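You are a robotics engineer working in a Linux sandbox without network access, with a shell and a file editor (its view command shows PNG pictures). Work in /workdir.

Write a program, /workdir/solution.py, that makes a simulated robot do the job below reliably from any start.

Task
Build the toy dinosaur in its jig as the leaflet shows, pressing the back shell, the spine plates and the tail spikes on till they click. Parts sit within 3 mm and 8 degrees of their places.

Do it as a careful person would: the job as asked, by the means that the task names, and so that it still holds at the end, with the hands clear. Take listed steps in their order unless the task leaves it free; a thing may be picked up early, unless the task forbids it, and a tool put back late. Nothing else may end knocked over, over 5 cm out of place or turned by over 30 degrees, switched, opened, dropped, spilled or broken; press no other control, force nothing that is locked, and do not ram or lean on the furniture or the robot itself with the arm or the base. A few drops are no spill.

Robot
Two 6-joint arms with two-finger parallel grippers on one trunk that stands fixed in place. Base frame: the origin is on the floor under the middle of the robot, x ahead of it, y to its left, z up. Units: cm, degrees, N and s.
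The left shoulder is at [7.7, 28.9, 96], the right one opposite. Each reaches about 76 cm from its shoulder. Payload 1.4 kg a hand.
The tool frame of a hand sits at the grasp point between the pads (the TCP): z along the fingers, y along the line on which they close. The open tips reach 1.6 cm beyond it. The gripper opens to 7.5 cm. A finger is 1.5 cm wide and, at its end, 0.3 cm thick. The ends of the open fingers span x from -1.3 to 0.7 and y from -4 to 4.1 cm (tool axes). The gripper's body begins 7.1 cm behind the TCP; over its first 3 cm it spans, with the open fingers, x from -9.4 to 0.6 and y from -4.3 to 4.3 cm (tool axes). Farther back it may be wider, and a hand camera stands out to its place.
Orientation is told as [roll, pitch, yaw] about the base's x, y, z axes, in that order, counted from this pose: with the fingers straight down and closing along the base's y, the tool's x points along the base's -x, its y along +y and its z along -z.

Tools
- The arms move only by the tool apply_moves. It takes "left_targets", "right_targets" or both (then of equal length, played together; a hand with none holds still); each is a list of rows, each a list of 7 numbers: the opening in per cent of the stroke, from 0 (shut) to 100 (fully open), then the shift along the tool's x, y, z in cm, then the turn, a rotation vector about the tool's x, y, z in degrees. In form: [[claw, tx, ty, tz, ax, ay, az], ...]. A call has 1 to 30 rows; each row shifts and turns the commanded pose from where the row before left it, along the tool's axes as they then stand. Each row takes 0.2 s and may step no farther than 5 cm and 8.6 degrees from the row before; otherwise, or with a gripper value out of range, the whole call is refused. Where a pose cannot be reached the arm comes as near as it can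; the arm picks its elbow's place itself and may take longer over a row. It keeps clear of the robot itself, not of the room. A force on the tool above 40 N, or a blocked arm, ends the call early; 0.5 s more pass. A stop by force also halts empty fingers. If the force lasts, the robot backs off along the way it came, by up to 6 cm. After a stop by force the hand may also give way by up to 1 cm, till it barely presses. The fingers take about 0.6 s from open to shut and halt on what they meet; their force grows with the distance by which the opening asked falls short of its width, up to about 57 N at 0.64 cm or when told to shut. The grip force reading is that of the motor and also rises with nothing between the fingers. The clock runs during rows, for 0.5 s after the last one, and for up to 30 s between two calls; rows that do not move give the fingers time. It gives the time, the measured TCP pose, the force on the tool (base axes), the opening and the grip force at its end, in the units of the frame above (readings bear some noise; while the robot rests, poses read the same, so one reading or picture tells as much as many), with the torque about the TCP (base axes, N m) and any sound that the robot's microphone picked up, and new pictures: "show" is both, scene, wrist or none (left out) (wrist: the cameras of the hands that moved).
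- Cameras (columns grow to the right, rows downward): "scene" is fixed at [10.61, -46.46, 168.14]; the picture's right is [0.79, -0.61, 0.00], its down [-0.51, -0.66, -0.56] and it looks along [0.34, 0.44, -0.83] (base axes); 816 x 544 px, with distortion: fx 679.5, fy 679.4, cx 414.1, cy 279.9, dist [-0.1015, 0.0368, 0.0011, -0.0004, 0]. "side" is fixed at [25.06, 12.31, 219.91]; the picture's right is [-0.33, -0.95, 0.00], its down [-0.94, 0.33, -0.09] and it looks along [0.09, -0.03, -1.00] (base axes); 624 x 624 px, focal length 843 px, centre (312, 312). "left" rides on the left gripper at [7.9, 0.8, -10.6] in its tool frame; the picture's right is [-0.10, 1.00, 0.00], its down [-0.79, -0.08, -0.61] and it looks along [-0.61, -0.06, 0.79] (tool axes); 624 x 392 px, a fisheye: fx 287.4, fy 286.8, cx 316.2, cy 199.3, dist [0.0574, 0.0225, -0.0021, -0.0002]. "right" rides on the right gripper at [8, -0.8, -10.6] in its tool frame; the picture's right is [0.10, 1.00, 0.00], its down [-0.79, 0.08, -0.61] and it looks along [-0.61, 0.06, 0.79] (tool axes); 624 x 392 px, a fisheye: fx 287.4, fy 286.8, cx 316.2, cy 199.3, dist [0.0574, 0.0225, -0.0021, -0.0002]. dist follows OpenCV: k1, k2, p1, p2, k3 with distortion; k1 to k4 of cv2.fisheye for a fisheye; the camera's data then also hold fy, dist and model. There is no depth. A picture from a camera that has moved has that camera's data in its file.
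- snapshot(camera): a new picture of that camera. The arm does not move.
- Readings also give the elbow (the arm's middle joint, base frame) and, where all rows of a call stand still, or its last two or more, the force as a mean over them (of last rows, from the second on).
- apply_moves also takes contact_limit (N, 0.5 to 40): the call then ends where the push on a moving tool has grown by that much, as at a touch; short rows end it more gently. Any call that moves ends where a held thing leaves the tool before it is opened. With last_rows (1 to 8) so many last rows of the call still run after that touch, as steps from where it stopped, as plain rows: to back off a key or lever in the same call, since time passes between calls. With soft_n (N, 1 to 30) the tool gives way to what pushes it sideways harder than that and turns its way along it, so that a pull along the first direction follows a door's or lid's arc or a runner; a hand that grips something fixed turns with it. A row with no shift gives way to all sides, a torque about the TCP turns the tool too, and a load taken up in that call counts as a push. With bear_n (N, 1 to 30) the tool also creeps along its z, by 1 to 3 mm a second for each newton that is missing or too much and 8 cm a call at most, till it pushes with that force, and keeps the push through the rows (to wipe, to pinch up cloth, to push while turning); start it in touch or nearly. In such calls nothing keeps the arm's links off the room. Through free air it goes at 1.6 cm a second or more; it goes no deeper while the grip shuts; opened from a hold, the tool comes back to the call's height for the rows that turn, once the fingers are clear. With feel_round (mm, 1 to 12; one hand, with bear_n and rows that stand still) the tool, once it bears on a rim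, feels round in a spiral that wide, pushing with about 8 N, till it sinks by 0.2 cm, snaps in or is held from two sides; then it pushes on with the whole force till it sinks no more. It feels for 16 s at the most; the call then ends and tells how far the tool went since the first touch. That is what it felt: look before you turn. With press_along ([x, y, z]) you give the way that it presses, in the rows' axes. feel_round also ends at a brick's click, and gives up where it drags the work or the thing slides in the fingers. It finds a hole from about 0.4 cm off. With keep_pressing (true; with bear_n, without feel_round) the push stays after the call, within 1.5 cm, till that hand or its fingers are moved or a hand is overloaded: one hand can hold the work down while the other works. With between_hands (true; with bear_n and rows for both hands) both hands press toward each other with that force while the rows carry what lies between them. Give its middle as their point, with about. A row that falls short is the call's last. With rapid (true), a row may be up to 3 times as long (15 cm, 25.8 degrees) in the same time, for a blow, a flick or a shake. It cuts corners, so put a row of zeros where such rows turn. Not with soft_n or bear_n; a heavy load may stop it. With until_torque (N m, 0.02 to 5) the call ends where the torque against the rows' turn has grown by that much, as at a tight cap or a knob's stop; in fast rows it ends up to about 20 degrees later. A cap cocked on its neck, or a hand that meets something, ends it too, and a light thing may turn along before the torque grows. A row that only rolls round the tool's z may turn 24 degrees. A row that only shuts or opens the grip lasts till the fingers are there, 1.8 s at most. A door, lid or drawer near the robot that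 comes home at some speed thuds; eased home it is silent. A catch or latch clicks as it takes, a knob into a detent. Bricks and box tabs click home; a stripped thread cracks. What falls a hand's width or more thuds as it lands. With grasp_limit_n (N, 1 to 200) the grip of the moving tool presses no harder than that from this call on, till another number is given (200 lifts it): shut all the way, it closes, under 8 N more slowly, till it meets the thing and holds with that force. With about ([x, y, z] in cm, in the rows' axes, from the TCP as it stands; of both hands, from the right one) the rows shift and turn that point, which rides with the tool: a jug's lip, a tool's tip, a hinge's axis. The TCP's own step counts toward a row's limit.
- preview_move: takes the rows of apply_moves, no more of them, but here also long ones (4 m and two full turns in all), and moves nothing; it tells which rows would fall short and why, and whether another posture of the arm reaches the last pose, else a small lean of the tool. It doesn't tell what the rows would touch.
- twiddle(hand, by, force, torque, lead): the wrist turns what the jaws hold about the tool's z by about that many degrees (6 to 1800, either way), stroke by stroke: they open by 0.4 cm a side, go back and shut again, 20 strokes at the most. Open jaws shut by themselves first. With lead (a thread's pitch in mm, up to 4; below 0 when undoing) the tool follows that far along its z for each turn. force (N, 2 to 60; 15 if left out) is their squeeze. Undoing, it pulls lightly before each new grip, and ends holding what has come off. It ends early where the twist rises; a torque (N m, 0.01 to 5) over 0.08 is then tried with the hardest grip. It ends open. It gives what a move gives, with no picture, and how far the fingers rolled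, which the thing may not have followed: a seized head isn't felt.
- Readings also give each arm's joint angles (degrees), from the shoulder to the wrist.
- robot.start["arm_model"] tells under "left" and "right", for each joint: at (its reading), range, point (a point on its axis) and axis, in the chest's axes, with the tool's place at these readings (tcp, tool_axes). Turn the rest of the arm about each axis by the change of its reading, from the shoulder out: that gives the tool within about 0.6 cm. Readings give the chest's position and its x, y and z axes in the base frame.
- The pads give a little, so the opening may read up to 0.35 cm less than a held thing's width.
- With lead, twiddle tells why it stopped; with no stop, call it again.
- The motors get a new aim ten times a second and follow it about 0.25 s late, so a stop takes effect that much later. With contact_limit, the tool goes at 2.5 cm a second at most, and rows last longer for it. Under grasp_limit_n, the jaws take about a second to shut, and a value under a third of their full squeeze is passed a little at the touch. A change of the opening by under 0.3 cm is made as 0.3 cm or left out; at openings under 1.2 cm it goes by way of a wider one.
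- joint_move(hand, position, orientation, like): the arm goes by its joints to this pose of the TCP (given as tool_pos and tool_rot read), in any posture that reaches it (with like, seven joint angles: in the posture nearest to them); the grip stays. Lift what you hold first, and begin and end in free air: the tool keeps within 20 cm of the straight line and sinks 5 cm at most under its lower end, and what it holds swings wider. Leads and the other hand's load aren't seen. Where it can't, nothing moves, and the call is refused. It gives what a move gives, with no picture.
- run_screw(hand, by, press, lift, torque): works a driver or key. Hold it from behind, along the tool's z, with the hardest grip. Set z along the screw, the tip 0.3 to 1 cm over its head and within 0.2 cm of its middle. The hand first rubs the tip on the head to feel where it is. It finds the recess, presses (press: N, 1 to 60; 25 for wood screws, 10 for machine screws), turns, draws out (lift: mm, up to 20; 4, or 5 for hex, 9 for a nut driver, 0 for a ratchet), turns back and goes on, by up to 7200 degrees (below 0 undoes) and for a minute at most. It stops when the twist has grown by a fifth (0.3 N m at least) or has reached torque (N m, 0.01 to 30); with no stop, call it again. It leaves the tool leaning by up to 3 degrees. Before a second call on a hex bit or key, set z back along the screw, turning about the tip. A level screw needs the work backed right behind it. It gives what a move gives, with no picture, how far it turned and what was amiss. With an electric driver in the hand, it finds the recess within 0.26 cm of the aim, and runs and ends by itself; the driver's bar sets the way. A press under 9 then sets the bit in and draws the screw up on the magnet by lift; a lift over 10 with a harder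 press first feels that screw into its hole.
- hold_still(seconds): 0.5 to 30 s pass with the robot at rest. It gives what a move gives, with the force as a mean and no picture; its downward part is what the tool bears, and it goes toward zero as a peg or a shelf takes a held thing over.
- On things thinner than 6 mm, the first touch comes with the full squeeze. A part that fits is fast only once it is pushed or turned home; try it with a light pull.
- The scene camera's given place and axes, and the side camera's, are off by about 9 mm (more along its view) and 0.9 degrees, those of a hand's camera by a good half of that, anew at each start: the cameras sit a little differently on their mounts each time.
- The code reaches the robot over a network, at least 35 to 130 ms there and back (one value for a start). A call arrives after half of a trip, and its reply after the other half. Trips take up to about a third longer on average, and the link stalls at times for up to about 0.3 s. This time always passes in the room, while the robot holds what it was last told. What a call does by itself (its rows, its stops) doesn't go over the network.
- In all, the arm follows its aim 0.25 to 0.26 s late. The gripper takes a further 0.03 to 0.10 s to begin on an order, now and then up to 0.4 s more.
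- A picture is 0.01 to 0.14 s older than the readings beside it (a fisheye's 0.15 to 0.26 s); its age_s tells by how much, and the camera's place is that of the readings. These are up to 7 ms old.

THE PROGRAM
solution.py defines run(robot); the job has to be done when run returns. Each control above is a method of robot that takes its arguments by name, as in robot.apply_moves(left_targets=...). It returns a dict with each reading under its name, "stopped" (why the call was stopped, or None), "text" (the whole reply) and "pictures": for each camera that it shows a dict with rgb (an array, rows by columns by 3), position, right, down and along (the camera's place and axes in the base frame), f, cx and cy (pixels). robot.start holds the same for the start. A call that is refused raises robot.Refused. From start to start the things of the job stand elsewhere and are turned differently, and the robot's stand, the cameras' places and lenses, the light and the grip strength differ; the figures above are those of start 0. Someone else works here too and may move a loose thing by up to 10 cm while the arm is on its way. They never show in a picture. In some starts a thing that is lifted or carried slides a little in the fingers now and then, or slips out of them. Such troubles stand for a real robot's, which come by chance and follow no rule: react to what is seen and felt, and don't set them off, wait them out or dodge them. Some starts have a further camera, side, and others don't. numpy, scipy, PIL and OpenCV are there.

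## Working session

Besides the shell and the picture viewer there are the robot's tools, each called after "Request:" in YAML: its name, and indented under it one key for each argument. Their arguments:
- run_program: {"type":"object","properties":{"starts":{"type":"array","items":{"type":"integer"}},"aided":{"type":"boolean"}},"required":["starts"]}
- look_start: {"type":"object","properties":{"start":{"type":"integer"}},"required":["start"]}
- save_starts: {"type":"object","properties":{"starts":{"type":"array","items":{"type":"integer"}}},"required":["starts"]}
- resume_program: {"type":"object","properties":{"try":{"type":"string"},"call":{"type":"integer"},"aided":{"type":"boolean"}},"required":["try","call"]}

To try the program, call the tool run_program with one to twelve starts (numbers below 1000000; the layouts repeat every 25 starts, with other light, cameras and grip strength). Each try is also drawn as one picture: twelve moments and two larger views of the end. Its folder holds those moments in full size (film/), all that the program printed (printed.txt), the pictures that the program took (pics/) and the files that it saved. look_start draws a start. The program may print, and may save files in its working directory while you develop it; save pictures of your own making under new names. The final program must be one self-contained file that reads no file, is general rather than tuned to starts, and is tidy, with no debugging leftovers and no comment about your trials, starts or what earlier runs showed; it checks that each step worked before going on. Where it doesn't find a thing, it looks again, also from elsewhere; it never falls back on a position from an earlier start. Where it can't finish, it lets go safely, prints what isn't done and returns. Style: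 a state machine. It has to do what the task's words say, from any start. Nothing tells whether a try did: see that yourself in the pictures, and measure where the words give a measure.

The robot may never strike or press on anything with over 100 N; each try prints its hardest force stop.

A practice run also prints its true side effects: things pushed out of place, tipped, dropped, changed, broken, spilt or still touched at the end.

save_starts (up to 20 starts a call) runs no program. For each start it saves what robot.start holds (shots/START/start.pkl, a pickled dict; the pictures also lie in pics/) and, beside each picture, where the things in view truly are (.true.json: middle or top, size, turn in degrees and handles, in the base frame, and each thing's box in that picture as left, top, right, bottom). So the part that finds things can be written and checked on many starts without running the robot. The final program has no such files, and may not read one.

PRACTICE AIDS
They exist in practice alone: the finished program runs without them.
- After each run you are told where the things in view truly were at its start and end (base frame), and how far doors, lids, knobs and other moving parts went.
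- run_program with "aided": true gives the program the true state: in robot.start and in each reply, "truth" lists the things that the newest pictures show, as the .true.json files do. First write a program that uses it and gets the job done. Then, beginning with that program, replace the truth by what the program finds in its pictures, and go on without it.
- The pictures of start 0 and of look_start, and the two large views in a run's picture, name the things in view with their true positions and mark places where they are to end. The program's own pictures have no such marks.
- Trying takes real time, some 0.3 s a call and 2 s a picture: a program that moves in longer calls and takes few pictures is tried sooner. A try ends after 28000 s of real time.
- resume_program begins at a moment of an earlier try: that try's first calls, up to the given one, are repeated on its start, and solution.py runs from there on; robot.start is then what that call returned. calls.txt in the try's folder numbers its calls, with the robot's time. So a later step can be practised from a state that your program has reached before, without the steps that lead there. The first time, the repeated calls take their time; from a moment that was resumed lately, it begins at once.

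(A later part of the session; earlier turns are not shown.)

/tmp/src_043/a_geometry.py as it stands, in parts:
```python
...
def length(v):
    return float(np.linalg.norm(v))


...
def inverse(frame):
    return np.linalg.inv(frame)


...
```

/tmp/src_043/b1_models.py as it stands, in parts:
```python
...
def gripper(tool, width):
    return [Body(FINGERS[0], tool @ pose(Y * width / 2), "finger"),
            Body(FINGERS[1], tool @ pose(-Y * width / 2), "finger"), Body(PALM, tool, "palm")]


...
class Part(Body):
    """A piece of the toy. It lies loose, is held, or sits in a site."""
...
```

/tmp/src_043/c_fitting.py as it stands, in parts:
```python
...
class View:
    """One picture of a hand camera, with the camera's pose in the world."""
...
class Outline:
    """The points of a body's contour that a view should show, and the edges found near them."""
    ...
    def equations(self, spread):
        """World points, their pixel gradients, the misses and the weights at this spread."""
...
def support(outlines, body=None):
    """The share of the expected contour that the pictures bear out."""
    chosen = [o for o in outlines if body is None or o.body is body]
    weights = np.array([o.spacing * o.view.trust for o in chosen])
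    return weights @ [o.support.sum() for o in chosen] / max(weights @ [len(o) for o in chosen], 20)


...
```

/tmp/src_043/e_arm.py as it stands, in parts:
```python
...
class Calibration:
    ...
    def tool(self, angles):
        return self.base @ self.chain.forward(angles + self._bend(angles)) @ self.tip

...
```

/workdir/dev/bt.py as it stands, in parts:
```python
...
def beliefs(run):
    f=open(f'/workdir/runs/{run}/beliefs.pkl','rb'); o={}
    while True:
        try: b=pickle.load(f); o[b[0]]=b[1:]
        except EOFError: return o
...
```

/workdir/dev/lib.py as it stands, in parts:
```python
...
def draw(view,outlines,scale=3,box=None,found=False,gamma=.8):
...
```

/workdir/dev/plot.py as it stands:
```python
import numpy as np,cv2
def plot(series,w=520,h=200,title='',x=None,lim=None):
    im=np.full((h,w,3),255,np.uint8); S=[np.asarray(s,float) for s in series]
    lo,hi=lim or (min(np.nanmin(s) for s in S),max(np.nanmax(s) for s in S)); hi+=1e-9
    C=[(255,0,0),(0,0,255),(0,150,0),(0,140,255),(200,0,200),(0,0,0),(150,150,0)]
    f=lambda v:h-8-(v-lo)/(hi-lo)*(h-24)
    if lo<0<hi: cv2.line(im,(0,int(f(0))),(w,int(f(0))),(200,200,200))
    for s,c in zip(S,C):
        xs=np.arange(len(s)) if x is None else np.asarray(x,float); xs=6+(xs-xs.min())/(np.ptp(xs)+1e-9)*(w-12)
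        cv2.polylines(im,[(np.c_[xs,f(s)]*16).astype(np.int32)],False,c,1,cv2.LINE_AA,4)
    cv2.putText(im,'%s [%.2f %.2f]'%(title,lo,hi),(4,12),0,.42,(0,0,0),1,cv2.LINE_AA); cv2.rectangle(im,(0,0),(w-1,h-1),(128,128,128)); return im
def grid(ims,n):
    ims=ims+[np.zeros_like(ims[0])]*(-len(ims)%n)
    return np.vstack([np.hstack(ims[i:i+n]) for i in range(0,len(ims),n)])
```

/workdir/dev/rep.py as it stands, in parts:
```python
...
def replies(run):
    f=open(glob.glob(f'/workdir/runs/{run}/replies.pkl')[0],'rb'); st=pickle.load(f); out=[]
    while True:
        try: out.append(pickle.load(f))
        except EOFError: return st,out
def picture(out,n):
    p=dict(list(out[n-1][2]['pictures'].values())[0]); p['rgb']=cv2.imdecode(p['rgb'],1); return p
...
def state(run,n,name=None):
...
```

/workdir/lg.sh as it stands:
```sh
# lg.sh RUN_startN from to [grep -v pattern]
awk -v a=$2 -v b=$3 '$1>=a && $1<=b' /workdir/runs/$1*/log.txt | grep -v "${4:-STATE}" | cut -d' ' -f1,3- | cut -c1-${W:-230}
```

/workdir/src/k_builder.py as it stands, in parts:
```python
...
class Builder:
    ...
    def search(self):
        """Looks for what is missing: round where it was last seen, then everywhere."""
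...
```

Request:
run_program:
  starts: [73,74,75,76,77,78,79,80,81,82,83,84]
  aided: true

```text
start 73: the program ran to its end; ended at 2329 s after 1869 calls; force stops 0; side effects: none; picture: runs/043_start73/film.png
truly, at the start (base frame, cm): belly shell middle [40.8, 37.0, 74.1], turned 104.0 degrees; dinosaur leg middle [30.5, 21.4, 75.6], turned -129.0 degrees; dinosaur leg middle [43.7, 23.8, 75.6], turned 84.0 degrees; dinosaur leg middle [25.6, 40.8, 75.6], turned -35.0 degrees; dinosaur leg middle [36.7, 49.6, 74.8], turned -17.0 degrees; dinosaur head middle [33.9, -38.8, 74.1], turned 51.0 degrees; dinosaur tail middle [32.0, -23.0, 74.1], turned 54.0 degrees; back shell middle [54.3, 27.2, 74.9], turned 89.0 degrees; small spine plate middle [46.0, -26.0, 74.6], turned -90.0 degrees; medium spine plate middle [46.0, -36.0, 74.9], turned -90.0 degrees; large spine plate middle [51.5, -26.0, 75.2], turned -90.0 degrees; medium spine plate middle [46.0, -21.0, 74.9], turned -90.0 degrees; small spine plate middle [51.5, -21.0, 74.6], turned -90.0 degrees; medium spine plate middle [51.5, -31.0, 74.9], turned -90.0 degrees; small spine plate middle [46.0, -31.0, 74.6], turned -90.0 degrees; small spine plate middle [51.5, -36.0, 74.6], turned -90.0 degrees
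truly, at the end (base frame, cm): belly shell middle [41.1, 4.8, 77.3], turned 90.0 degrees; dinosaur leg middle [37.8, 1.7, 76.7], turned 86.0 degrees; dinosaur leg middle [37.8, 8.0, 76.6], turned 86.0 degrees; dinosaur leg middle [44.4, 8.0, 76.7], turned -89.0 degrees; dinosaur leg middle [44.4, 1.6, 76.6], turned -89.0 degrees; dinosaur head middle [41.1, 15.2, 78.4], turned -90.0 degrees; dinosaur tail middle [41.2, -7.8, 78.3], turned -90.0 degrees; back shell middle [41.1, 4.8, 80.2], turned 90.0 degrees; small spine plate middle [41.1, 9.5, 82.5], turned 90.0 degrees; medium spine plate middle [41.1, 2.4, 83.2], turned -89.0 degrees; large spine plate middle [41.1, 4.8, 83.5], turned 88.0 degrees; medium spine plate middle [41.1, 7.2, 83.2], turned -90.0 degrees; small spine plate middle [41.2, -6.4, 79.8], turned 90.0 degrees; medium spine plate middle [41.2, -3.7, 80.5], turned 91.0 degrees; small spine plate middle [41.1, 0.0, 82.5], turned -90.0 degrees; small spine plate middle [41.1, 13.3, 80.3], turned 89.0 degrees
The dinosaur is built.
calls 1869 pics 242 sim 2328 cpu 288 wall 2838

start 74: the program ran to its end; ended at 2356 s after 2013 calls; force stops 0; side effects: none; picture: runs/043_start74/film.png
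truly, at the start (base frame, cm): belly shell middle [36.5, 34.5, 74.1], turned -86.0 degrees; dinosaur leg middle [30.0, 38.2, 75.6], turned 15.0 degrees; dinosaur leg middle [21.1, 30.4, 75.6], turned 43.0 degrees; dinosaur leg middle [21.1, 39.8, 75.6], turned 141.0 degrees; dinosaur leg middle [45.5, 40.1, 75.6], turned 117.0 degrees; dinosaur head middle [25.7, -34.0, 74.1], turned -50.0 degrees; dinosaur tail middle [45.8, -1.5, 74.1], turned 101.0 degrees; back shell middle [28.8, 51.9, 74.2], turned 91.0 degrees; small spine plate middle [41.0, -21.0, 74.6], turned -90.0 degrees; medium spine plate middle [41.0, -31.0, 74.9], turned -90.0 degrees; large spine plate middle [46.5, -21.0, 75.2], turned -90.0 degrees; medium spine plate middle [41.0, -16.0, 74.9], turned -90.0 degrees; small spine plate middle [46.5, -16.0, 74.6], turned -90.0 degrees; medium spine plate middle [46.5, -26.0, 74.9], turned -90.0 degrees; small spine plate middle [41.0, -26.0, 74.6], turned -90.0 degrees; small spine plate middle [46.5, -31.0, 74.6], turned -90.0 degrees
truly, at the end (base frame, cm): belly shell middle [35.9, 9.6, 77.3], turned -91.0 degrees; dinosaur leg middle [32.7, 12.9, 76.7], turned 89.0 degrees; dinosaur leg middle [39.2, 6.4, 76.6], turned -90.0 degrees; dinosaur leg middle [32.6, 6.5, 76.7], turned 89.0 degrees; dinosaur leg middle [39.3, 12.8, 76.7], turned -90.0 degrees; dinosaur head middle [36.0, 20.0, 78.4], turned -91.0 degrees; dinosaur tail middle [36.1, -2.9, 78.3], turned -89.0 degrees; back shell middle [35.9, 9.6, 80.2], turned -90.0 degrees; small spine plate middle [35.9, 4.8, 82.5], turned -89.0 degrees; medium spine plate middle [35.9, 7.2, 83.2], turned -90.0 degrees; large spine plate middle [35.9, 9.6, 83.5], turned 88.0 degrees; medium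 spine plate middle [36.0, 12.0, 83.2], turned -90.0 degrees; small spine plate middle [36.0, -1.5, 79.8], turned -90.0 degrees; medium spine plate middle [36.0, 1.2, 80.5], turned 92.0 degrees; small spine plate middle [36.0, 14.4, 82.5], turned 91.0 degrees; small spine plate middle [36.0, 18.1, 80.3], turned 90.0 degrees
The dinosaur is built.
calls 2013 pics 250 sim 2356 cpu 292 wall 2856

start 75: the program ran to its end; ended at 2611 s after 1985 calls; force stops 0; side effects: none; picture: runs/043_start75/film.png
truly, at the start (base frame, cm): belly shell middle [30.1, 30.9, 74.1], turned 82.0 degrees; dinosaur leg middle [44.2, 46.8, 73.2], turned 5.0 degrees; dinosaur leg middle [58.8, 10.1, 75.6], turned 141.0 degrees; dinosaur leg middle [39.6, 50.3, 74.8], turned 179.0 degrees; dinosaur leg middle [36.7, 39.4, 75.6], turned -6.0 degrees; dinosaur head middle [34.6, -19.3, 74.1], turned 8.0 degrees; dinosaur tail middle [34.8, -8.2, 74.1], turned -87.0 degrees; back shell middle [47.3, 32.4, 74.9], turned -178.0 degrees; small spine plate middle [51.0, -26.0, 74.6], turned -90.0 degrees; medium spine plate middle [51.0, -36.0, 74.9], turned -90.0 degrees; large spine plate middle [56.5, -26.0, 75.2], turned -90.0 degrees; medium spine plate middle [51.0, -21.0, 74.9], turned -90.0 degrees; small spine plate middle [56.5, -21.0, 74.6], turned -90.0 degrees; medium spine plate middle [56.5, -31.0, 74.9], turned -90.0 degrees; small spine plate middle [51.0, -31.0, 74.6], turned -90.0 degrees; small spine plate middle [56.5, -36.0, 74.6], turned -90.0 degrees
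truly, at the end (base frame, cm): belly shell middle [46.0, 4.9, 77.3], turned 91.0 degrees; dinosaur leg middle [49.4, 1.6, 76.7], turned -90.0 degrees; dinosaur leg middle [42.7, 1.6, 76.6], turned 90.0 degrees; dinosaur leg middle [42.7, 8.0, 76.6], turned 91.0 degrees; dinosaur leg middle [49.3, 8.0, 76.7], turned -91.0 degrees; dinosaur head middle [46.0, 15.2, 78.4], turned -90.0 degrees; dinosaur tail middle [46.2, -7.7, 78.3], turned -90.0 degrees; back shell middle [46.0, 4.9, 80.2], turned 90.0 degrees; small spine plate middle [46.0, 0.1, 82.5], turned -88.0 degrees; medium spine plate middle [46.0, 2.5, 83.2], turned 90.0 degrees; large spine plate middle [46.0, 4.9, 83.5], turned -90.0 degrees; medium spine plate middle [46.0, 7.3, 83.2], turned -90.0 degrees; small spine plate middle [46.0, 13.4, 80.3], turned -90.0 degrees; medium spine plate middle [46.1, -3.5, 80.5], turned 92.0 degrees; small spine plate middle [46.0, 9.7, 82.5], turned 91.0 degrees; small spine plate middle [46.2, -6.2, 79.8], turned 92.0 degrees
The dinosaur is built.
calls 1985 pics 255 sim 2611 cpu 457 wall 3259

start 76: the program ran to its end; ended at 2334 s after 1832 calls; force stops 0; side effects: none; picture: runs/043_start76/film.png
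truly, at the start (base frame, cm): belly shell middle [32.0, 42.9, 74.1], turned 83.0 degrees; dinosaur leg middle [25.4, 45.1, 75.6], turned -37.0 degrees; dinosaur leg middle [40.0, 49.5, 74.8], turned -57.0 degrees; dinosaur leg middle [28.0, 22.4, 75.6], turned 172.0 degrees; dinosaur leg middle [54.6, 19.5, 75.6], turned -122.0 degrees; dinosaur head middle [28.9, -22.4, 74.1], turned -100.0 degrees; dinosaur tail middle [24.0, 0.7, 74.1], turned -80.0 degrees; back shell middle [59.6, 40.3, 74.2], turned 48.0 degrees; small spine plate middle [46.0, -21.0, 74.6], turned -90.0 degrees; medium spine plate middle [46.0, -31.0, 74.9], turned -90.0 degrees; large spine plate middle [51.5, -21.0, 75.2], turned -90.0 degrees; medium spine plate middle [46.0, -16.0, 74.9], turned -90.0 degrees; small spine plate middle [51.5, -16.0, 74.6], turned -90.0 degrees; medium spine plate middle [51.5, -26.0, 74.9], turned -90.0 degrees; small spine plate middle [46.0, -26.0, 74.6], turned -90.0 degrees; small spine plate middle [51.5, -31.0, 74.6], turned -90.0 degrees
truly, at the end (base frame, cm): belly shell middle [41.0, 9.7, 77.3], turned -89.0 degrees; dinosaur leg middle [44.3, 13.0, 76.7], turned -89.0 degrees; dinosaur leg middle [44.4, 6.6, 76.6], turned -89.0 degrees; dinosaur leg middle [37.7, 12.9, 76.6], turned 91.0 degrees; dinosaur leg middle [37.8, 6.5, 76.6], turned 90.0 degrees; dinosaur head middle [41.0, 20.1, 78.4], turned -90.0 degrees; dinosaur tail middle [41.2, -2.8, 78.3], turned -89.0 degrees; back shell middle [41.0, 9.7, 80.2], turned 91.0 degrees; small spine plate middle [41.0, 14.5, 82.5], turned -89.0 degrees; medium spine plate middle [41.0, 12.1, 83.2], turned 91.0 degrees; large spine plate middle [41.0, 9.7, 83.5], turned -91.0 degrees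; medium spine plate middle [41.1, 7.3, 83.2], turned -89.0 degrees; small spine plate middle [41.1, -1.4, 79.8], turned -88.0 degrees; medium spine plate middle [41.1, 1.3, 80.5], turned -90.0 degrees; small spine plate middle [41.1, 4.9, 82.5], turned 91.0 degrees; small spine plate middle [41.0, 18.2, 80.3], turned -89.0 degrees
The dinosaur is built.
calls 1832 pics 230 sim 2334 cpu 291 wall 2816

start 77: the program ran to its end; ended at 2380 s after 1905 calls; force stops 0; side effects: none; picture: runs/043_start77/film.png
truly, at the start (base frame, cm): belly shell middle [51.5, 29.5, 74.1], turned -86.0 degrees; dinosaur leg middle [42.8, 44.5, 74.8], turned 8.0 degrees; dinosaur leg middle [38.2, 19.9, 75.6], turned -146.0 degrees; dinosaur leg middle [62.0, 8.2, 75.6], turned 126.0 degrees; dinosaur leg middle [48.1, 39.8, 75.6], turned 137.0 degrees; dinosaur head middle [42.5, -39.8, 74.1], turned -170.0 degrees; dinosaur tail middle [39.8, -8.2, 74.1], turned -87.0 degrees; back shell middle [63.3, 40.3, 74.9], turned -111.0 degrees; small spine plate middle [56.0, -26.0, 74.6], turned -90.0 degrees; medium spine plate middle [56.0, -36.0, 74.9], turned -90.0 degrees; large spine plate middle [61.5, -26.0, 75.2], turned -90.0 degrees; medium spine plate middle [56.0, -21.0, 74.9], turned -90.0 degrees; small spine plate middle [61.5, -21.0, 74.6], turned -90.0 degrees; medium spine plate middle [61.5, -31.0, 74.9], turned -90.0 degrees; small spine plate middle [56.0, -31.0, 74.6], turned -90.0 degrees; small spine plate middle [61.5, -36.0, 74.6], turned -90.0 degrees
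truly, at the end (base frame, cm): belly shell middle [51.0, 4.7, 77.3], turned 90.0 degrees; dinosaur leg middle [54.3, 7.8, 76.7], turned -91.0 degrees; dinosaur leg middle [47.7, 1.5, 76.7], turned 90.0 degrees; dinosaur leg middle [54.3, 1.4, 76.7], turned -91.0 degrees; dinosaur leg middle [47.7, 7.9, 76.7], turned 91.0 degrees; dinosaur head middle [51.1, 15.1, 78.4], turned -91.0 degrees; dinosaur tail middle [51.0, -7.9, 78.3], turned -90.0 degrees; back shell middle [51.0, 4.7, 80.2], turned 90.0 degrees; small spine plate middle [51.0, 9.5, 82.5], turned -90.0 degrees; medium spine plate middle [51.0, 2.3, 83.2], turned 89.0 degrees; large spine plate middle [51.0, 4.7, 83.5], turned -89.0 degrees; medium spine plate middle [51.0, 7.1, 83.2], turned -92.0 degrees; small spine plate middle [51.0, -6.5, 79.8], turned 88.0 degrees; medium spine plate middle [51.0, -3.7, 80.5], turned 89.0 degrees; small spine plate middle [51.0, -0.1, 82.5], turned 90.0 degrees; small spine plate middle [51.1, 13.3, 80.3], turned -93.0 degrees
The dinosaur is built.
calls 1905 pics 257 sim 2380 cpu 265 wall 2793

start 78: the program ran to its end; ended at 2361 s after 2005 calls; force stops 0; side effects: none; picture: runs/043_start78/film.png
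truly, at the start (base frame, cm): belly shell middle [34.7, 48.7, 74.1], turned -12.0 degrees; dinosaur leg middle [19.1, 48.3, 75.6], turned 48.0 degrees; dinosaur leg middle [47.1, 30.0, 75.6], turned -151.0 degrees; dinosaur leg middle [32.4, 36.2, 75.6], turned -23.0 degrees; dinosaur leg middle [22.9, 27.4, 75.6], turned 101.0 degrees; dinosaur head middle [49.5, -5.3, 74.1], turned 87.0 degrees; dinosaur tail middle [24.8, 1.8, 74.1], turned -87.0 degrees; back shell middle [52.7, 45.4, 74.5], turned -21.0 degrees; small spine plate middle [41.0, -16.0, 74.6], turned -90.0 degrees; medium spine plate middle [41.0, -26.0, 74.9], turned -90.0 degrees; large spine plate middle [46.5, -16.0, 75.2], turned -90.0 degrees; medium spine plate middle [41.0, -11.0, 74.9], turned -90.0 degrees; small spine plate middle [46.5, -11.0, 74.6], turned -90.0 degrees; medium spine plate middle [46.5, -21.0, 74.9], turned -90.0 degrees; small spine plate middle [41.0, -21.0, 74.6], turned -90.0 degrees; small spine plate middle [46.5, -26.0, 74.6], turned -90.0 degrees
truly, at the end (base frame, cm): belly shell middle [36.1, 14.8, 77.3], turned -90.0 degrees; dinosaur leg middle [39.4, 11.5, 76.7], turned -91.0 degrees; dinosaur leg middle [39.4, 17.9, 76.7], turned -91.0 degrees; dinosaur leg middle [32.7, 17.9, 76.6], turned 91.0 degrees; dinosaur leg middle [32.8, 11.5, 76.6], turned 92.0 degrees; dinosaur head middle [36.1, 25.1, 78.4], turned -90.0 degrees; dinosaur tail middle [36.2, 2.2, 78.3], turned -90.0 degrees; back shell middle [36.1, 14.8, 80.2], turned -90.0 degrees; small spine plate middle [36.0, 19.6, 82.5], turned -89.0 degrees; medium spine plate middle [36.1, 12.4, 83.2], turned -89.0 degrees; large spine plate middle [36.1, 14.8, 83.5], turned -90.0 degrees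; medium spine plate middle [36.0, 17.2, 83.2], turned -90.0 degrees; small spine plate middle [36.1, 23.3, 80.3], turned 90.0 degrees; medium spine plate middle [36.2, 6.4, 80.5], turned 92.0 degrees; small spine plate middle [36.1, 10.0, 82.5], turned -88.0 degrees; small spine plate middle [36.2, 3.7, 79.8], turned 92.0 degrees
The dinosaur is built.
calls 2005 pics 257 sim 2361 cpu 304 wall 2851

start 79: the program ran to its end; ended at 2318 s after 1803 calls; force stops 0; side effects: none; picture: runs/043_start79/film.png
truly, at the start (base frame, cm): belly shell middle [29.8, 60.3, 73.3], turned -175.0 degrees; dinosaur leg middle [37.7, 38.6, 75.6], turned -168.0 degrees; dinosaur leg middle [26.9, 19.7, 75.6], turned -103.0 degrees; dinosaur leg middle [27.4, 37.1, 75.6], turned 76.0 degrees; dinosaur leg middle [51.2, 30.9, 75.6], turned -7.0 degrees; dinosaur head middle [48.9, -35.0, 73.7], turned 78.0 degrees; dinosaur tail middle [53.1, 5.5, 74.1], turned -102.0 degrees; back shell middle [55.3, 44.8, 74.9], turned -121.0 degrees; small spine plate middle [46.0, -16.0, 74.6], turned -90.0 degrees; medium spine plate middle [46.0, -26.0, 74.9], turned -90.0 degrees; large spine plate middle [51.5, -16.0, 75.2], turned -90.0 degrees; medium spine plate middle [46.0, -11.0, 74.9], turned -90.0 degrees; small spine plate middle [51.5, -11.0, 74.6], turned -90.0 degrees; medium spine plate middle [51.5, -21.0, 74.9], turned -90.0 degrees; small spine plate middle [46.0, -21.0, 74.6], turned -90.0 degrees; small spine plate middle [51.5, -26.0, 74.6], turned -90.0 degrees
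truly, at the end (base frame, cm): belly shell middle [41.1, 14.9, 77.3], turned 91.0 degrees; dinosaur leg middle [37.8, 18.0, 76.6], turned 90.0 degrees; dinosaur leg middle [37.8, 11.6, 76.6], turned 90.0 degrees; dinosaur leg middle [44.4, 11.7, 76.7], turned -90.0 degrees; dinosaur leg middle [44.4, 18.1, 76.7], turned -90.0 degrees; dinosaur head middle [41.0, 25.2, 78.4], turned -90.0 degrees; dinosaur tail middle [41.2, 2.3, 78.3], turned -90.0 degrees; back shell middle [41.1, 14.9, 80.2], turned 90.0 degrees; small spine plate middle [41.1, 19.7, 82.5], turned -89.0 degrees; medium spine plate middle [41.1, 12.5, 83.2], turned 90.0 degrees; large spine plate middle [41.1, 14.9, 83.5], turned -89.0 degrees; medium spine plate middle [41.1, 17.3, 83.2], turned -90.0 degrees; small spine plate middle [41.0, 23.4, 80.4], turned -92.0 degrees; medium spine plate middle [41.2, 6.5, 80.5], turned -88.0 degrees; small spine plate middle [41.1, 10.1, 82.5], turned -89.0 degrees; small spine plate middle [41.2, 3.8, 79.8], turned 91.0 degrees
Not done: tail spike
calls 1803 pics 241 sim 2318 cpu 327 wall 2754

start 80: the program ran to its end; ended at 3648 s after 3009 calls; force stops 0; side effects: none; picture: runs/043_start80/film.png
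truly, at the start (base frame, cm): belly shell middle [46.5, 34.5, 74.1], turned -86.0 degrees; dinosaur leg middle [29.6, 33.2, 75.6], turned 78.0 degrees; dinosaur leg middle [29.9, 53.5, 74.8], turned -74.0 degrees; dinosaur leg middle [35.6, 22.8, 75.6], turned -151.0 degrees; dinosaur leg middle [60.0, 18.6, 75.6], turned -16.0 degrees; dinosaur head middle [33.1, -21.6, 74.1], turned 178.0 degrees; dinosaur tail middle [34.8, -3.2, 74.1], turned -87.0 degrees; back shell middle [62.9, 42.0, 74.5], turned 120.0 degrees; small spine plate middle [51.0, -21.0, 74.6], turned -90.0 degrees; medium spine plate middle [51.0, -31.0, 74.9], turned -90.0 degrees; large spine plate middle [56.5, -21.0, 75.2], turned -90.0 degrees; medium spine plate middle [51.0, -16.0, 74.9], turned -90.0 degrees; small spine plate middle [56.5, -16.0, 74.6], turned -90.0 degrees; medium spine plate middle [56.5, -26.0, 74.9], turned -90.0 degrees; small spine plate middle [51.0, -26.0, 74.6], turned -90.0 degrees; small spine plate middle [56.5, -31.0, 74.6], turned -90.0 degrees
truly, at the end (base frame, cm): belly shell middle [46.1, 10.2, 77.4], turned -90.0 degrees; dinosaur leg middle [42.8, 13.3, 76.7], turned 90.0 degrees; dinosaur leg middle [49.4, 13.3, 76.7], turned -91.0 degrees; dinosaur leg middle [42.8, 6.9, 76.6], turned 93.0 degrees; dinosaur leg middle [49.5, 6.9, 76.6], turned -91.0 degrees; dinosaur head middle [46.0, 20.6, 78.4], turned -89.0 degrees; dinosaur tail middle [46.2, -2.4, 77.5], turned -90.0 degrees; back shell middle [46.1, 10.1, 80.3], turned 90.0 degrees; small spine plate middle [46.1, 5.3, 82.5], turned -90.0 degrees; medium spine plate middle [46.1, 7.7, 83.2], turned 91.0 degrees; large spine plate middle [46.1, 10.1, 83.6], turned -89.0 degrees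; medium spine plate middle [46.1, 12.5, 83.2], turned -92.0 degrees; small spine plate middle [46.1, 18.8, 80.4], turned -89.0 degrees; medium spine plate middle [44.2, 1.7, 74.0], turned 51.0 degrees; small spine plate middle [46.1, 14.9, 82.6], turned -91.0 degrees; small spine plate middle [56.5, -31.0, 74.6], turned -90.0 degrees
Not done: medium plate on the tail, small plate on the tail, tail spike, tail spike, tail spike, tail spike
calls 3009 pics 406 sim 3648 cpu 544 wall 4546

start 81: the program ran to its end; ended at 2036 s after 1758 calls; force stops 0; side effects: none; picture: runs/043_start81/film.png
truly, at the start (base frame, cm): belly shell middle [34.7, 12.3, 74.1], turned 92.0 degrees; dinosaur leg middle [29.0, 36.1, 75.6], turned 131.0 degrees; dinosaur leg middle [33.0, 22.7, 75.6], turned -58.0 degrees; dinosaur leg middle [41.7, 44.6, 74.8], turned 44.0 degrees; dinosaur leg middle [43.0, 24.3, 75.6], turned -103.0 degrees; dinosaur head middle [54.3, -45.6, 73.7], turned 99.0 degrees; dinosaur tail middle [36.0, -9.8, 74.1], turned -102.0 degrees; back shell middle [60.4, 37.7, 74.9], turned 113.0 degrees; small spine plate middle [51.0, -26.0, 74.6], turned -90.0 degrees; medium spine plate middle [51.0, -36.0, 74.9], turned -90.0 degrees; large spine plate middle [56.5, -26.0, 75.2], turned -90.0 degrees; medium spine plate middle [51.0, -21.0, 74.9], turned -90.0 degrees; small spine plate middle [56.5, -21.0, 74.6], turned -90.0 degrees; medium spine plate middle [56.5, -31.0, 74.9], turned -90.0 degrees; small spine plate middle [51.0, -31.0, 74.6], turned -90.0 degrees; small spine plate middle [56.5, -36.0, 74.6], turned -90.0 degrees
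truly, at the end (base frame, cm): belly shell middle [46.1, 4.9, 77.3], turned 90.0 degrees; dinosaur leg middle [42.7, 1.8, 76.6], turned 83.0 degrees; dinosaur leg middle [49.3, 8.1, 76.7], turned -89.0 degrees; dinosaur leg middle [42.7, 8.1, 76.6], turned 90.0 degrees; dinosaur leg middle [49.4, 1.8, 76.7], turned -86.0 degrees; dinosaur head middle [46.1, 15.3, 78.4], turned -91.0 degrees; dinosaur tail middle [46.1, -7.6, 78.3], turned -90.0 degrees; back shell middle [46.1, 4.9, 80.2], turned -90.0 degrees; small spine plate middle [46.0, 9.7, 82.5], turned -92.0 degrees; medium spine plate middle [46.0, 7.3, 83.2], turned 89.0 degrees; large spine plate middle [46.0, 4.9, 83.5], turned -89.0 degrees; medium spine plate middle [46.1, 2.5, 83.2], turned -89.0 degrees; small spine plate middle [46.1, -6.2, 79.8], turned 91.0 degrees; medium spine plate middle [46.1, -3.5, 80.5], turned 91.0 degrees; small spine plate middle [46.1, 0.1, 82.5], turned 90.0 degrees; small spine plate middle [46.1, 13.5, 80.4], turned 91.0 degrees
The dinosaur is built.
calls 1758 pics 228 sim 2036 cpu 239 wall 2521

start 82: the program ran to its end; ended at 2908 s after 2330 calls; force stops 1, the hardest at 40 N; side effects: none; picture: runs/043_start82/film.png
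truly, at the start (base frame, cm): belly shell middle [51.5, 39.5, 74.1], turned -86.0 degrees; dinosaur leg middle [40.9, 43.9, 75.6], turned -9.0 degrees; dinosaur leg middle [40.6, 23.0, 75.6], turned 129.0 degrees; dinosaur leg middle [34.5, 47.1, 75.6], turned 27.0 degrees; dinosaur leg middle [37.9, 33.8, 75.6], turned 2.0 degrees; dinosaur head middle [44.7, -32.1, 73.9], turned 92.0 degrees; dinosaur tail middle [37.3, 1.5, 74.1], turned -129.0 degrees; back shell middle [61.5, 46.6, 74.9], turned -96.0 degrees; small spine plate middle [56.0, -16.0, 74.6], turned -90.0 degrees; medium spine plate middle [56.0, -26.0, 74.9], turned -90.0 degrees; large spine plate middle [61.5, -16.0, 75.2], turned -90.0 degrees; medium spine plate middle [56.0, -11.0, 74.9], turned -90.0 degrees; small spine plate middle [61.5, -11.0, 74.6], turned -90.0 degrees; medium spine plate middle [61.5, -21.0, 74.9], turned -90.0 degrees; small spine plate middle [56.0, -21.0, 74.6], turned -90.0 degrees; small spine plate middle [61.5, -26.0, 74.6], turned -90.0 degrees
truly, at the end (base frame, cm): belly shell middle [51.0, 14.7, 77.3], turned -91.0 degrees; dinosaur leg middle [54.3, 11.4, 76.7], turned -90.0 degrees; dinosaur leg middle [47.7, 11.5, 76.7], turned 90.0 degrees; dinosaur leg middle [47.8, 17.9, 76.7], turned 89.0 degrees; dinosaur leg middle [54.3, 17.9, 76.7], turned -90.0 degrees; dinosaur head middle [51.1, 25.0, 78.4], turned -90.0 degrees; dinosaur tail middle [51.0, 2.0, 78.3], turned -90.0 degrees; back shell middle [51.0, 14.7, 80.2], turned -91.0 degrees; small spine plate middle [51.0, 9.9, 82.5], turned -91.0 degrees; medium spine plate middle [51.0, 17.1, 83.2], turned -92.0 degrees; large spine plate middle [51.0, 14.7, 83.5], turned -90.0 degrees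; medium spine plate middle [51.0, 12.3, 83.2], turned -92.0 degrees; small spine plate middle [51.0, 3.5, 79.8], turned -89.0 degrees; medium spine plate middle [51.0, 6.2, 80.5], turned -89.0 degrees; small spine plate middle [51.1, 19.5, 82.5], turned -91.0 degrees; small spine plate middle [51.1, 23.2, 80.3], turned -90.0 degrees
Not done: tail spike
calls 2330 pics 320 sim 2908 cpu 470 wall 3579

start 83: the program ran to its end; ended at 3605 s after 2996 calls; force stops 3, the hardest at 40 N; side effects: none; picture: runs/043_start83/film.png
truly, at the start (base frame, cm): belly shell middle [44.2, 39.4, 74.1], turned 97.0 degrees; dinosaur leg middle [35.7, 31.9, 75.6], turned -112.0 degrees; dinosaur leg middle [38.0, 21.9, 75.6], turned -46.0 degrees; dinosaur leg middle [36.4, 53.0, 75.6], turned -120.0 degrees; dinosaur leg middle [44.9, 56.7, 73.1], turned -174.0 degrees; dinosaur head middle [34.6, -11.6, 74.1], turned 102.0 degrees; dinosaur tail middle [39.8, 1.8, 74.1], turned -87.0 degrees; back shell middle [69.9, 42.6, 74.2], turned -66.0 degrees; small spine plate middle [56.0, -16.0, 74.6], turned -90.0 degrees; medium spine plate middle [56.0, -26.0, 74.9], turned -90.0 degrees; large spine plate middle [61.5, -16.0, 75.2], turned -90.0 degrees; medium spine plate middle [56.0, -11.0, 74.9], turned -90.0 degrees; small spine plate middle [61.5, -11.0, 74.6], turned -90.0 degrees; medium spine plate middle [61.5, -21.0, 74.9], turned -90.0 degrees; small spine plate middle [56.0, -21.0, 74.6], turned -90.0 degrees; small spine plate middle [61.5, -26.0, 74.6], turned -90.0 degrees
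truly, at the end (base frame, cm): belly shell middle [51.1, 14.9, 77.3], turned 90.0 degrees; dinosaur leg middle [47.8, 11.7, 76.6], turned 90.0 degrees; dinosaur leg middle [54.4, 18.1, 76.6], turned -90.0 degrees; dinosaur leg middle [47.7, 18.1, 76.6], turned 90.0 degrees; dinosaur leg middle [54.4, 11.7, 76.7], turned -90.0 degrees; dinosaur head middle [51.1, 25.3, 78.4], turned -90.0 degrees; dinosaur tail middle [51.1, 2.2, 78.3], turned -90.0 degrees; back shell middle [51.1, 14.9, 80.2], turned 90.0 degrees; small spine plate middle [51.1, 10.1, 82.5], turned -90.0 degrees; medium spine plate middle [51.1, 17.3, 83.2], turned -92.0 degrees; large spine plate middle [51.1, 14.9, 83.5], turned -90.0 degrees; medium spine plate middle [51.1, 12.5, 83.2], turned -90.0 degrees; small spine plate middle [51.1, 3.6, 79.8], turned -90.0 degrees; medium spine plate middle [51.1, 6.3, 80.5], turned -92.0 degrees; small spine plate middle [51.1, 19.7, 82.5], turned -92.0 degrees; small spine plate middle [51.1, 23.5, 80.3], turned -91.0 degrees
The dinosaur is built.
calls 2996 pics 400 sim 3605 cpu 590 wall 4565

start 84: the program ran to its end; ended at 2056 s after 1752 calls; force stops 0; side effects: none; picture: runs/043_start84/film.png
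truly, at the start (base frame, cm): belly shell middle [49.8, 32.3, 74.1], turned 22.0 degrees; dinosaur leg middle [43.6, 20.5, 75.6], turned -3.0 degrees; dinosaur leg middle [48.3, 21.8, 75.6], turned -16.0 degrees; dinosaur leg middle [47.1, 8.8, 75.6], turned -118.0 degrees; dinosaur leg middle [47.1, 2.3, 75.6], turned -160.0 degrees; dinosaur head middle [23.7, -18.1, 74.1], turned -39.0 degrees; dinosaur tail middle [49.8, -28.0, 74.1], turned -89.0 degrees; back shell middle [38.8, 44.4, 74.1], turned 2.0 degrees; small spine plate middle [41.0, -31.0, 74.6], turned -90.0 degrees; medium spine plate middle [41.0, -41.0, 74.9], turned -90.0 degrees; large spine plate middle [46.5, -31.0, 75.2], turned -90.0 degrees; medium spine plate middle [41.0, -26.0, 74.9], turned -90.0 degrees; small spine plate middle [46.5, -26.0, 74.6], turned -90.0 degrees; medium spine plate middle [46.5, -36.0, 74.9], turned -90.0 degrees; small spine plate middle [41.0, -36.0, 74.6], turned -90.0 degrees; small spine plate middle [46.5, -41.0, 74.6], turned -90.0 degrees
truly, at the end (base frame, cm): belly shell middle [36.1, -0.1, 77.3], turned -90.0 degrees; dinosaur leg middle [39.4, 3.1, 76.7], turned -90.0 degrees; dinosaur leg middle [32.7, 3.1, 76.6], turned 90.0 degrees; dinosaur leg middle [39.4, -3.3, 76.7], turned -89.0 degrees; dinosaur leg middle [32.8, -3.3, 76.6], turned 90.0 degrees; dinosaur head middle [36.1, 10.3, 78.4], turned -91.0 degrees; dinosaur tail middle [36.2, -12.6, 78.3], turned -90.0 degrees; back shell middle [36.1, -0.1, 80.2], turned -89.0 degrees; small spine plate middle [36.0, 4.7, 82.5], turned -88.0 degrees; medium spine plate middle [36.1, -2.5, 83.2], turned 92.0 degrees; large spine plate middle [36.1, -0.1, 83.5], turned -89.0 degrees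; medium spine plate middle [36.0, 2.3, 83.2], turned -89.0 degrees; small spine plate middle [36.1, 8.5, 80.4], turned -89.0 degrees; medium spine plate middle [36.2, -8.5, 80.5], turned 91.0 degrees; small spine plate middle [36.1, -4.9, 82.5], turned -89.0 degrees; small spine plate middle [36.2, -11.2, 79.8], turned 91.0 degrees
The dinosaur is built.
calls 1752 pics 224 sim 2056 cpu 236 wall 2485
```

```bash
cd /workdir
for s in 73 74 75 76 77 78 79 80 81 82 83 84; do echo "$s: $(grep -a 'MISHAP\|STRAIGHTEN\|GONE\|CAME' runs/043_start$s/log.txt | cut -c1-70 | sed 's/ [0-9]*s / /; s/MISHAP //; s/the //g' | tr '\n' ';' | cut -c1-900)"; done
```

```text
73: 86 belly has slid in fingers ;568 tail has slid in fingers ;636 back is not where it should be ;1126 place is out of reach ;1164 STRAIGHTEN head -8 left cost 0.3 [[0.0, -1.0, 0.0], [-0.26,;
74: 1726   CAME ALONG;1842 place is out of reach ;
75: 233 leg is not where it should be ;454 leg is not where it should be ;1258 small plate has slid in fingers ;1854 fingers missed spike ;
76: 187 leg has slid in fingers ;
77: 54 belly is not where it should be ;963 fingers don't get round large plate ;1757 arm found no way ;1767 stopped in row 11 (right hand): arm was blocked ;1785 fingers don't get round spike ;
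78: 1098 head has rolled ;1130 STRAIGHTEN head 14 left cost 0.3 [[0.0, 1.0, 0.0], [0.0, 0.;1650 place is out of reach ;1871 spike has slid in fingers ;
79: 107 belly has slid in fingers ;1695 spike is not where it should be ;1713 spike is not where it should be ;1729 spike is not where it should be ;1746 spike is not where it should be ;1762 spike is not where it should be ;1779 spike is not where it should be ;1795 spike is not where it should be ;
80: 618 fingers don't get round back ;965 fingers don't get round large plate ;1607 small plate does not go in ;1986 medium plate does not go in ;2205 medium plate does not go in ;2357 medium plate is not where it should be ;2544 medium plate does not snap ;2735 medium plate does not snap ;2930 medium plate is not where it should be ;2943 no medium plate is within reach ;2955 no medium plate is within reach ;2967 no medium plate is within reach ;2979 no medium plate is within reach ;2991 no medium plate is within reach ;3002 no medium plate is within reach ;
81: 435 STRAIGHTEN head 22 left cost 2.4 [[0.0, 1.0, 0.0], [-0.26, 0.;
82: 1421 arm found no way ;2219 spike slipped out ;2241 stopped in row 1 (right hand): force on tool;2247 no spike is within reach ;2259 no spike is within reach ;2270 no spike is within reach ;2281 no spike is within reach ;2296 spike is not where it should be ;2302 no spike is within reach ;2313 no spike is within reach ;2324 no spike is within reach ;
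83: 54 belly is not where it should be ;616 stopped in row 2 (left hand): force on tool pa;624 back is not where it should be ;629 no back is within reach ;1000 medium plate has slid in fingers ;1279 large plate has slid in fingers ;1929 small plate does not go in ;2687 fingers don't get round spike ;2815 spike has slid in fingers ;
84: 
```

```bash
cd /workdir && W=190 bash lg.sh 043_start79 1660 1735 | grep -v STATE | head -40; grep -a "found\|missing" runs/043_start79/log.txt | cut -c1-160 | head -20
```

```text
1660  look#1660 0.66 [0.2 0.8 0.4|0.1 0.1 0.1] | tail 0.62 [0.1 -0.3 0.2|0.1 -1.0 0.3] | belly 0.74 [-0.2 0.5 -0.1|0.5 0.2 0.3]
1672   enter -5,-6,9 -4,-5,3 > [1.3 -0.2 1.0|-0.6 -0.5 -0.4] -50 b10 b10 [1.3 -0.2 1.0|-0.6 -0.5 -0.4] 3.9
1674  look#1674 0.65 [-0.6 0.3 -0.0|-0.1 0.0 0.1] | tail 0.61 [0.7 0.1 -0.0|0.0 0.0 -0.9] | belly 0.73 [0.5 0.1 -0.1|0.0 -0.1 0.5]
1674   seat [0.7 -0.1 1.8|-0.8 -0.4 0.7] axes [ 1.  -0.3  0. ]
1677   ! apply_moves None snap 
1677   press 17 [-3.2 -1.2 -5.3|-0.3 1.1 0.5] [-1.3, -0.7, 15.6] ['snap']
1690  look#1690 0.70 [0.1 -0.3 -0.1|0.1 -0.2 -0.1] | tail 0.76 [-0.0 0.1 -0.1|-0.2 1.1 -0.2]
1690 PLAN tail spike left cost 26.6 from [  2.7 -28.    0.6] to None [ 11.  -20.2   0.6] rough [[0.0, -0.21, -0.98], [0.64, 0.75, -0.16], [-1.12, -0.96, 1.17]]
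1695  look#1695 0.69 [1.8 -0.5 0.6|-0.2 0.1 -0.1] | spike 0.31 [0.0 0.0 0.0|0.0 0.0 0.0]
1695 MISHAP the spike is not where it should be 
1707  look#1707 0.82 [0.3 -0.0 -0.5|-0.0 -0.0 0.0]
1707 found [] missing ['spike']
1710  look#1710 0.81 [-0.1 -0.1 -0.1|0.0 0.0 0.0]
1710 found [('spike', array([  2.7, -27.9,   0.6]), np.float64(0.73))] missing []
1710 PLAN tail spike right cost 28.2 from [  2.7 -27.9   0.6] to None [-11.3 -39.4   0.6] rough [[-0.0, -0.21, -0.98], [0.64, 0.75, -0.16], [-1.12, -0.96, 1.17]]
1713  look#1713 0.68 [0.8 0.7 0.3|0.1 -0.0 0.0] | spike 0.36 [-0.3 -0.2 -0.1|0.1 -0.0 0.8]
1713 MISHAP the spike is not where it should be 
1721  look#1721 0.83 [0.1 0.2 -0.2|0.0 -0.0 0.0]
1721 found [] missing ['spike']
1724  look#1724 0.81 [-0.3 -0.2 -0.1|-0.1 0.1 0.1]
1724 found [('spike', array([  2.8, -27.9,   0.6]), np.float64(0.68))] missing []
1724 PLAN tail spike left cost 30.3 from [  2.8 -27.9   0.6] to None [ 11.  -20.2   0.6] rough [[-0.0, -0.21, -0.98], [0.64, 0.75, -0.16], [-1.12, -0.96, 1.17]]
1729  look#1729 0.68 [1.2 -0.7 0.5|-0.1 0.0 -0.1] | spike 0.29 [0.0 0.0 0.0|0.0 0.0 0.0]
1729 MISHAP the spike is not where it should be 
51 78s missing ['spike']
55 99s found [] missing ['spike']
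58 104s found [] missing ['spike']
61 110s found [] missing ['spike']
64 115s found [] missing ['spike']
67 122s found [] missing ['spike']
70 128s found [] missing ['spike']
74 140s found [('spike', array([ 18.9, -44.9,  -0.2]), np.float64(0.78))] missing []
1609 1921s found [] missing ['spike']
1612 1925s found [('spike', array([-10.4, -23.9,   0.6]), np.float64(0.84))] missing []
1707 2066s found [] missing ['spike']
1710 2070s found [('spike', array([  2.7, -27.9,   0.6]), np.float64(0.73))] missing []
1721 2098s found [] missing ['spike']
1724 2102s found [('spike', array([  2.8, -27.9,   0.6]), np.float64(0.68))] missing []
1740 2150s found [] missing ['spike']
1743 2154s found [('spike', array([  2.8, -27.9,   0.6]), np.float64(0.68))] missing []
1754 2185s found [] missing ['spike']
1757 2190s found [('spike', array([  2.8, -27.9,   0.6]), np.float64(0.78))] missing []
1773 2236s found [] missing ['spike']
1776 2240s found [('spike', array([  2.8, -27.9,   0.6]), np.float64(0.71))] missing []
```

```bash
cd /workdir/dev && cat zoom.py; python3 zoom.py 043_start79 0 2.7,-28,0.6 3 1695 1710 1713 1724 1729 1746
```

```text
# zoom.py RUN offset x,y,z half n1 n2 ... : crops round a world point
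from rep import *
from plot import grid
run,off=sys.argv[1],int(sys.argv[2]); P=np.array(list(map(float,sys.argv[3].split(',')))); half=float(sys.argv[4]); st,out=replies(run); ims=[]
for n in sys.argv[5:]:
    b=state(run,int(n)+3); arm,v=view_at(b,out,int(n)-off); c=v.project(P); h=half/length(P-v.eye)*290; s=180/h
    im=picture(out,int(n)-off)['rgb'][:,:,::-1]; im=(255*(im/255)**.75).astype(np.uint8)
    im=cv2.warpAffine(im,np.c_[np.eye(2)*s,180-c*s],(360,360),flags=cv2.INTER_CUBIC)
    d=unit(P-v.eye); cv2.putText(im,'%s el%.0f az%.0f d%.0f'%(n,-np.degrees(np.arcsin(d[2])),heading(d),length(P-v.eye)),(4,16),0,.55,(0,0,255),2); ims.append(im)
cv2.imwrite('/workdir/v/a.png',grid(ims,4))
```

View /workdir/v/a.png

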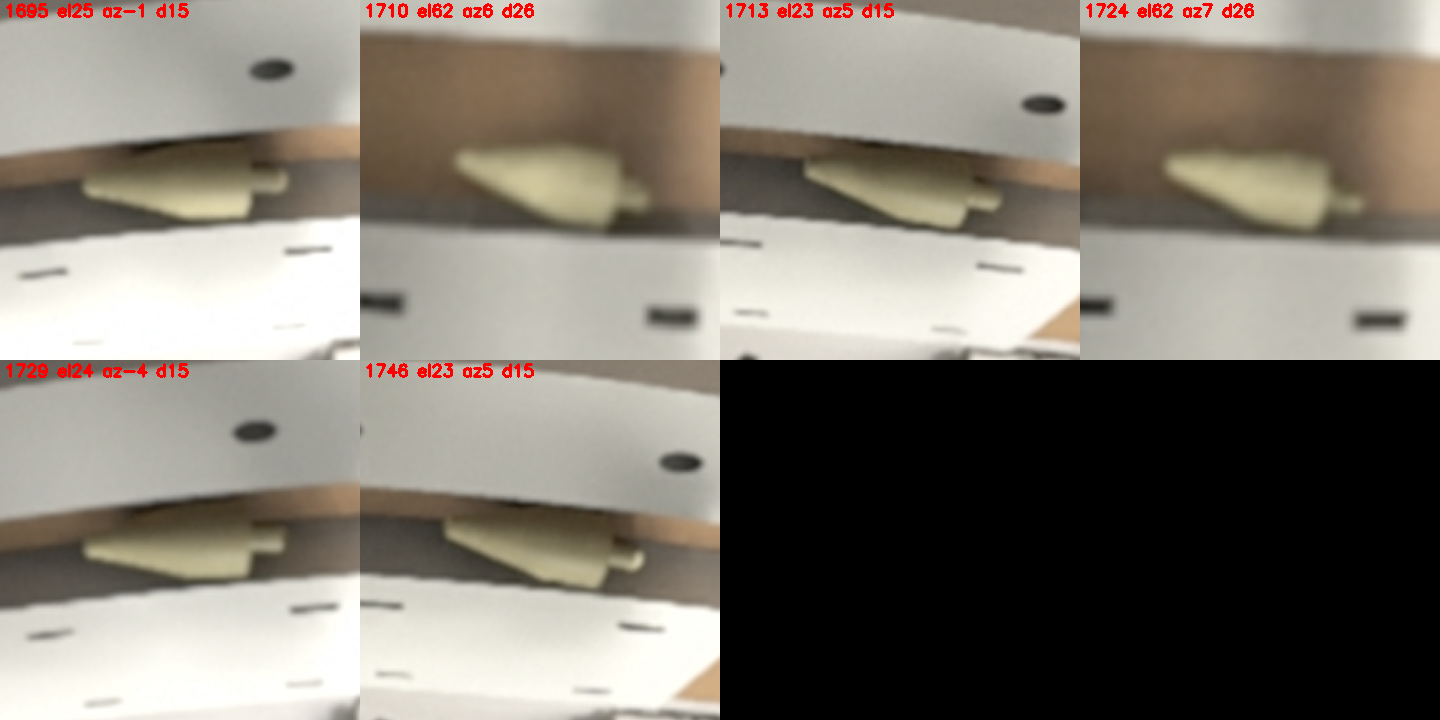

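```bash
cd /workdir/dev && cat > t_q.py <<'EOF'
from bt import *
from plot import grid
run,kind=sys.argv[1:3]; st,out=replies(run); out=[o for o in out if not isinstance(o[2],str)]; B=beliefs(run); ims=[]
for n in map(int,sys.argv[3:]):
    b=state(run,n-1); side,tool,parts=B[n]; arm=[x for x in b.arms if x.side==side][0]; r=out[n-1][2]
    v=View(picture(out,n),tool@arm.mount,arm.balance); v.riders=gripper(inverse(arm.mount),r[side+'_width'])
    ps=[Part(q[0],q[1]) for q in parts]; p=min([p for p in ps if p.name==kind],key=lambda p:length(p.centre-tool[:3,3]))
    o=Outline(v,p,b.scene.bench+ps); o.search(4); o.equations(.8); print(n,len(o),support([o]))
    ims.append(cv2.copyMakeBorder(im:=draw(v,[o],400),0,400-im.shape[0],0,400-im.shape[1],0))
cv2.imwrite('/workdir/v/a.png',grid(ims,3))
EOF
python3 t_q.py 043_start79 spike 1695 1713 1729; cd ..; W=170 bash lg.sh 043_start82 2150 2300 | grep -v "STATE\|lower\|found \[\]" | head -36
```

```text
1695 102 0.30520660687402856
1713 90 0.31984863382989986
1729 100 0.27517683847090957
2152   at grasp [0.0 0.4 0.8|0.8 -1.0 -0.2]
2154   width 1.05 of 1.2 force 58.0
2155  look#2155 0.62 [-0.5 -0.4 -0.1|0.0 0.1 -0.1] | spike 0.72 [0.6 -0.6 0.0|0.1 -0.0 0.1]
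2155   grasp [-1.3 -0.1 1.0|0.8 -1.3 0.1] glimpse [0.3 0.0 -0.4|-0.1 0.1 -0.0]
2161  look#2161 0.64 [0.3 1.0 0.5|0.2 -0.0 0.1] | tail 0.71 [-0.5 -1.0 -0.0|0.1 0.3 -0.1] | belly 0.64 [-0.2 -2.2 0.3|-0.1 -0.5 -0.9]
2163  look#2163 0.78 [0.0 -0.4 -0.3|0.0 0.0 -0.0]
2164  look#2164 0.59 [-0.0 -1.1 -0.1|-0.2 -0.1 -0.1]
2165   EXAMINE 2 0.62 [-0.4 0.1 0.6|-0.1 -0.8 0.3] [0.62 0.58 0.61 0.62 0.58 0.53 0.6  0.37 0.42]
2172  look#2172 0.60 [0.6 0.0 0.2|-0.1 0.1 0.0] | tail 0.61 [0.3 0.1 0.1|0.1 -0.2 0.5] | belly 0.72 [-0.5 -1.1 -0.2|-0.2 -0.1 -0.2]
2185   enter 0,-21,15 -11,-1,-2 > [-1.1 -0.4 5.9|-0.4 -0.3 -0.1] -39 b54 f0,-2,2(12) f-3,31,-39(18) b5 [-3.6 2.1 0.5|1.0 0.8 -0.7] 2.6
2187  look#2187 0.58 [0.1 0.4 -0.0|0.0 -0.0 0.1] | tail 0.74 [-2.8 2.0 -0.1|-0.4 0.5 0.4] | belly 0.70 [-0.6 1.9 -0.1|0.2 -0.3 -1.1]
2187   seat [0.1 -0.1 3.1|1.1 0.7 -1.0] axes [ 0.9  0.5 -0. ]
2190   ! apply_moves None snap 
2190   press 17 [-4.3 -1.0 -7.6|-0.6 1.4 -0.4] [2.6, -1.1, 15.1] ['snap']
2202  look#2202 0.64 [-0.4 -0.3 -0.6|0.1 -0.1 -0.0] | tail 0.71 [1.4 -1.2 0.0|0.1 -0.4 -0.6]
2202 PLAN tail spike right cost 26.9 from [ -4.2 -35.9   0.9] to None [-10.    8.8   0.6] rough [[-0.05, -1.0, -0.01], [0.81, -0.03, -0.59], [-1.43, 0.07, 1.96]]
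2206  look#2206 0.51 [0.1 -0.7 -0.1|-0.0 0.0 -0.2] | spike 0.50 [0.4 -2.3 -1.5|-2.6 1.8 -1.2]
2213  look#2213 0.50 [-0.1 0.5 0.3|-0.0 0.0 -0.0] | spike 0.40 [0.3 0.0 -1.5|5.0 0.4 1.7]
2216   at grasp [-2.5 0.0 0.2|-5.8 -0.9 -0.3]
2217   width 0.76 of 1.000659444103472 force 13.8
2218  look#2218 0.59 [-0.2 -0.4 0.2|0.1 -0.0 -0.0] | spike 0.21 [0.0 0.0 0.0|0.0 0.0 0.0]
2218   grasp [-1.6 -0.1 1.2|-2.8 -4.4 2.9] 
2219   ! apply_moves stopped in row 1 (right hand): the held thing left the tool; the commanded pose is now the measured one None 
2219 MISHAP the spike slipped out 
2229  look#2229 0.71 [0.1 0.8 -0.1|0.0 -0.1 0.1]
2232  look#2232 0.66 [-0.4 0.1 -0.7|-0.1 0.1 0.1]
2232 found [('spike', array([ -3.9, -35.6,   0.6]), np.float64(0.78))] missing []
2232 PLAN tail spike right cost 34.7 from [ -3.9 -35.6   0.6] to None [ -9.7 -11.5   0.6] rough [[0.1, -0.84, -0.53], [0.64, 0.46, -0.62], [-1.27, -0.59, 2.09]]
2235  look#2235 0.59 [0.8 -0.4 0.2|-0.0 -0.2 -0.1] | spike 0.45 [0.2 -0.2 -0.4|13.4 -6.3 3.3]
2241   ! apply_moves stopped in row 1 (right hand): the force on the tool passed its limit at 40 N (the readings are from after the stop); the commanded pose is now the m
2241 MISHAP stopped in row 1 (right hand): the force on the tool passed its limit at 40 N (the readings are from after the stop); the commanded pose is now the measured o
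2247 PLAN tail spike left cost inf from [ -3.9 -35.6   0.6] to None [ -3.5 -34.7   0.8]  [[0.0, 1.0, 0.0], [0.0, 0.0, -1.0], [0.0, 0.0, 2.1]]
2247 MISHAP no spike is within reach 
2256  look#2256 0.70 [0.3 0.4 -0.0|0.0 -0.1 0.0]
2259  look#2259 0.74 [-0.3 0.1 -0.5|-0.1 0.0 0.0]
2259 found [('spike', array([ -3.9, -35.6,   0.6]), np.float64(0.78))] missing []
```

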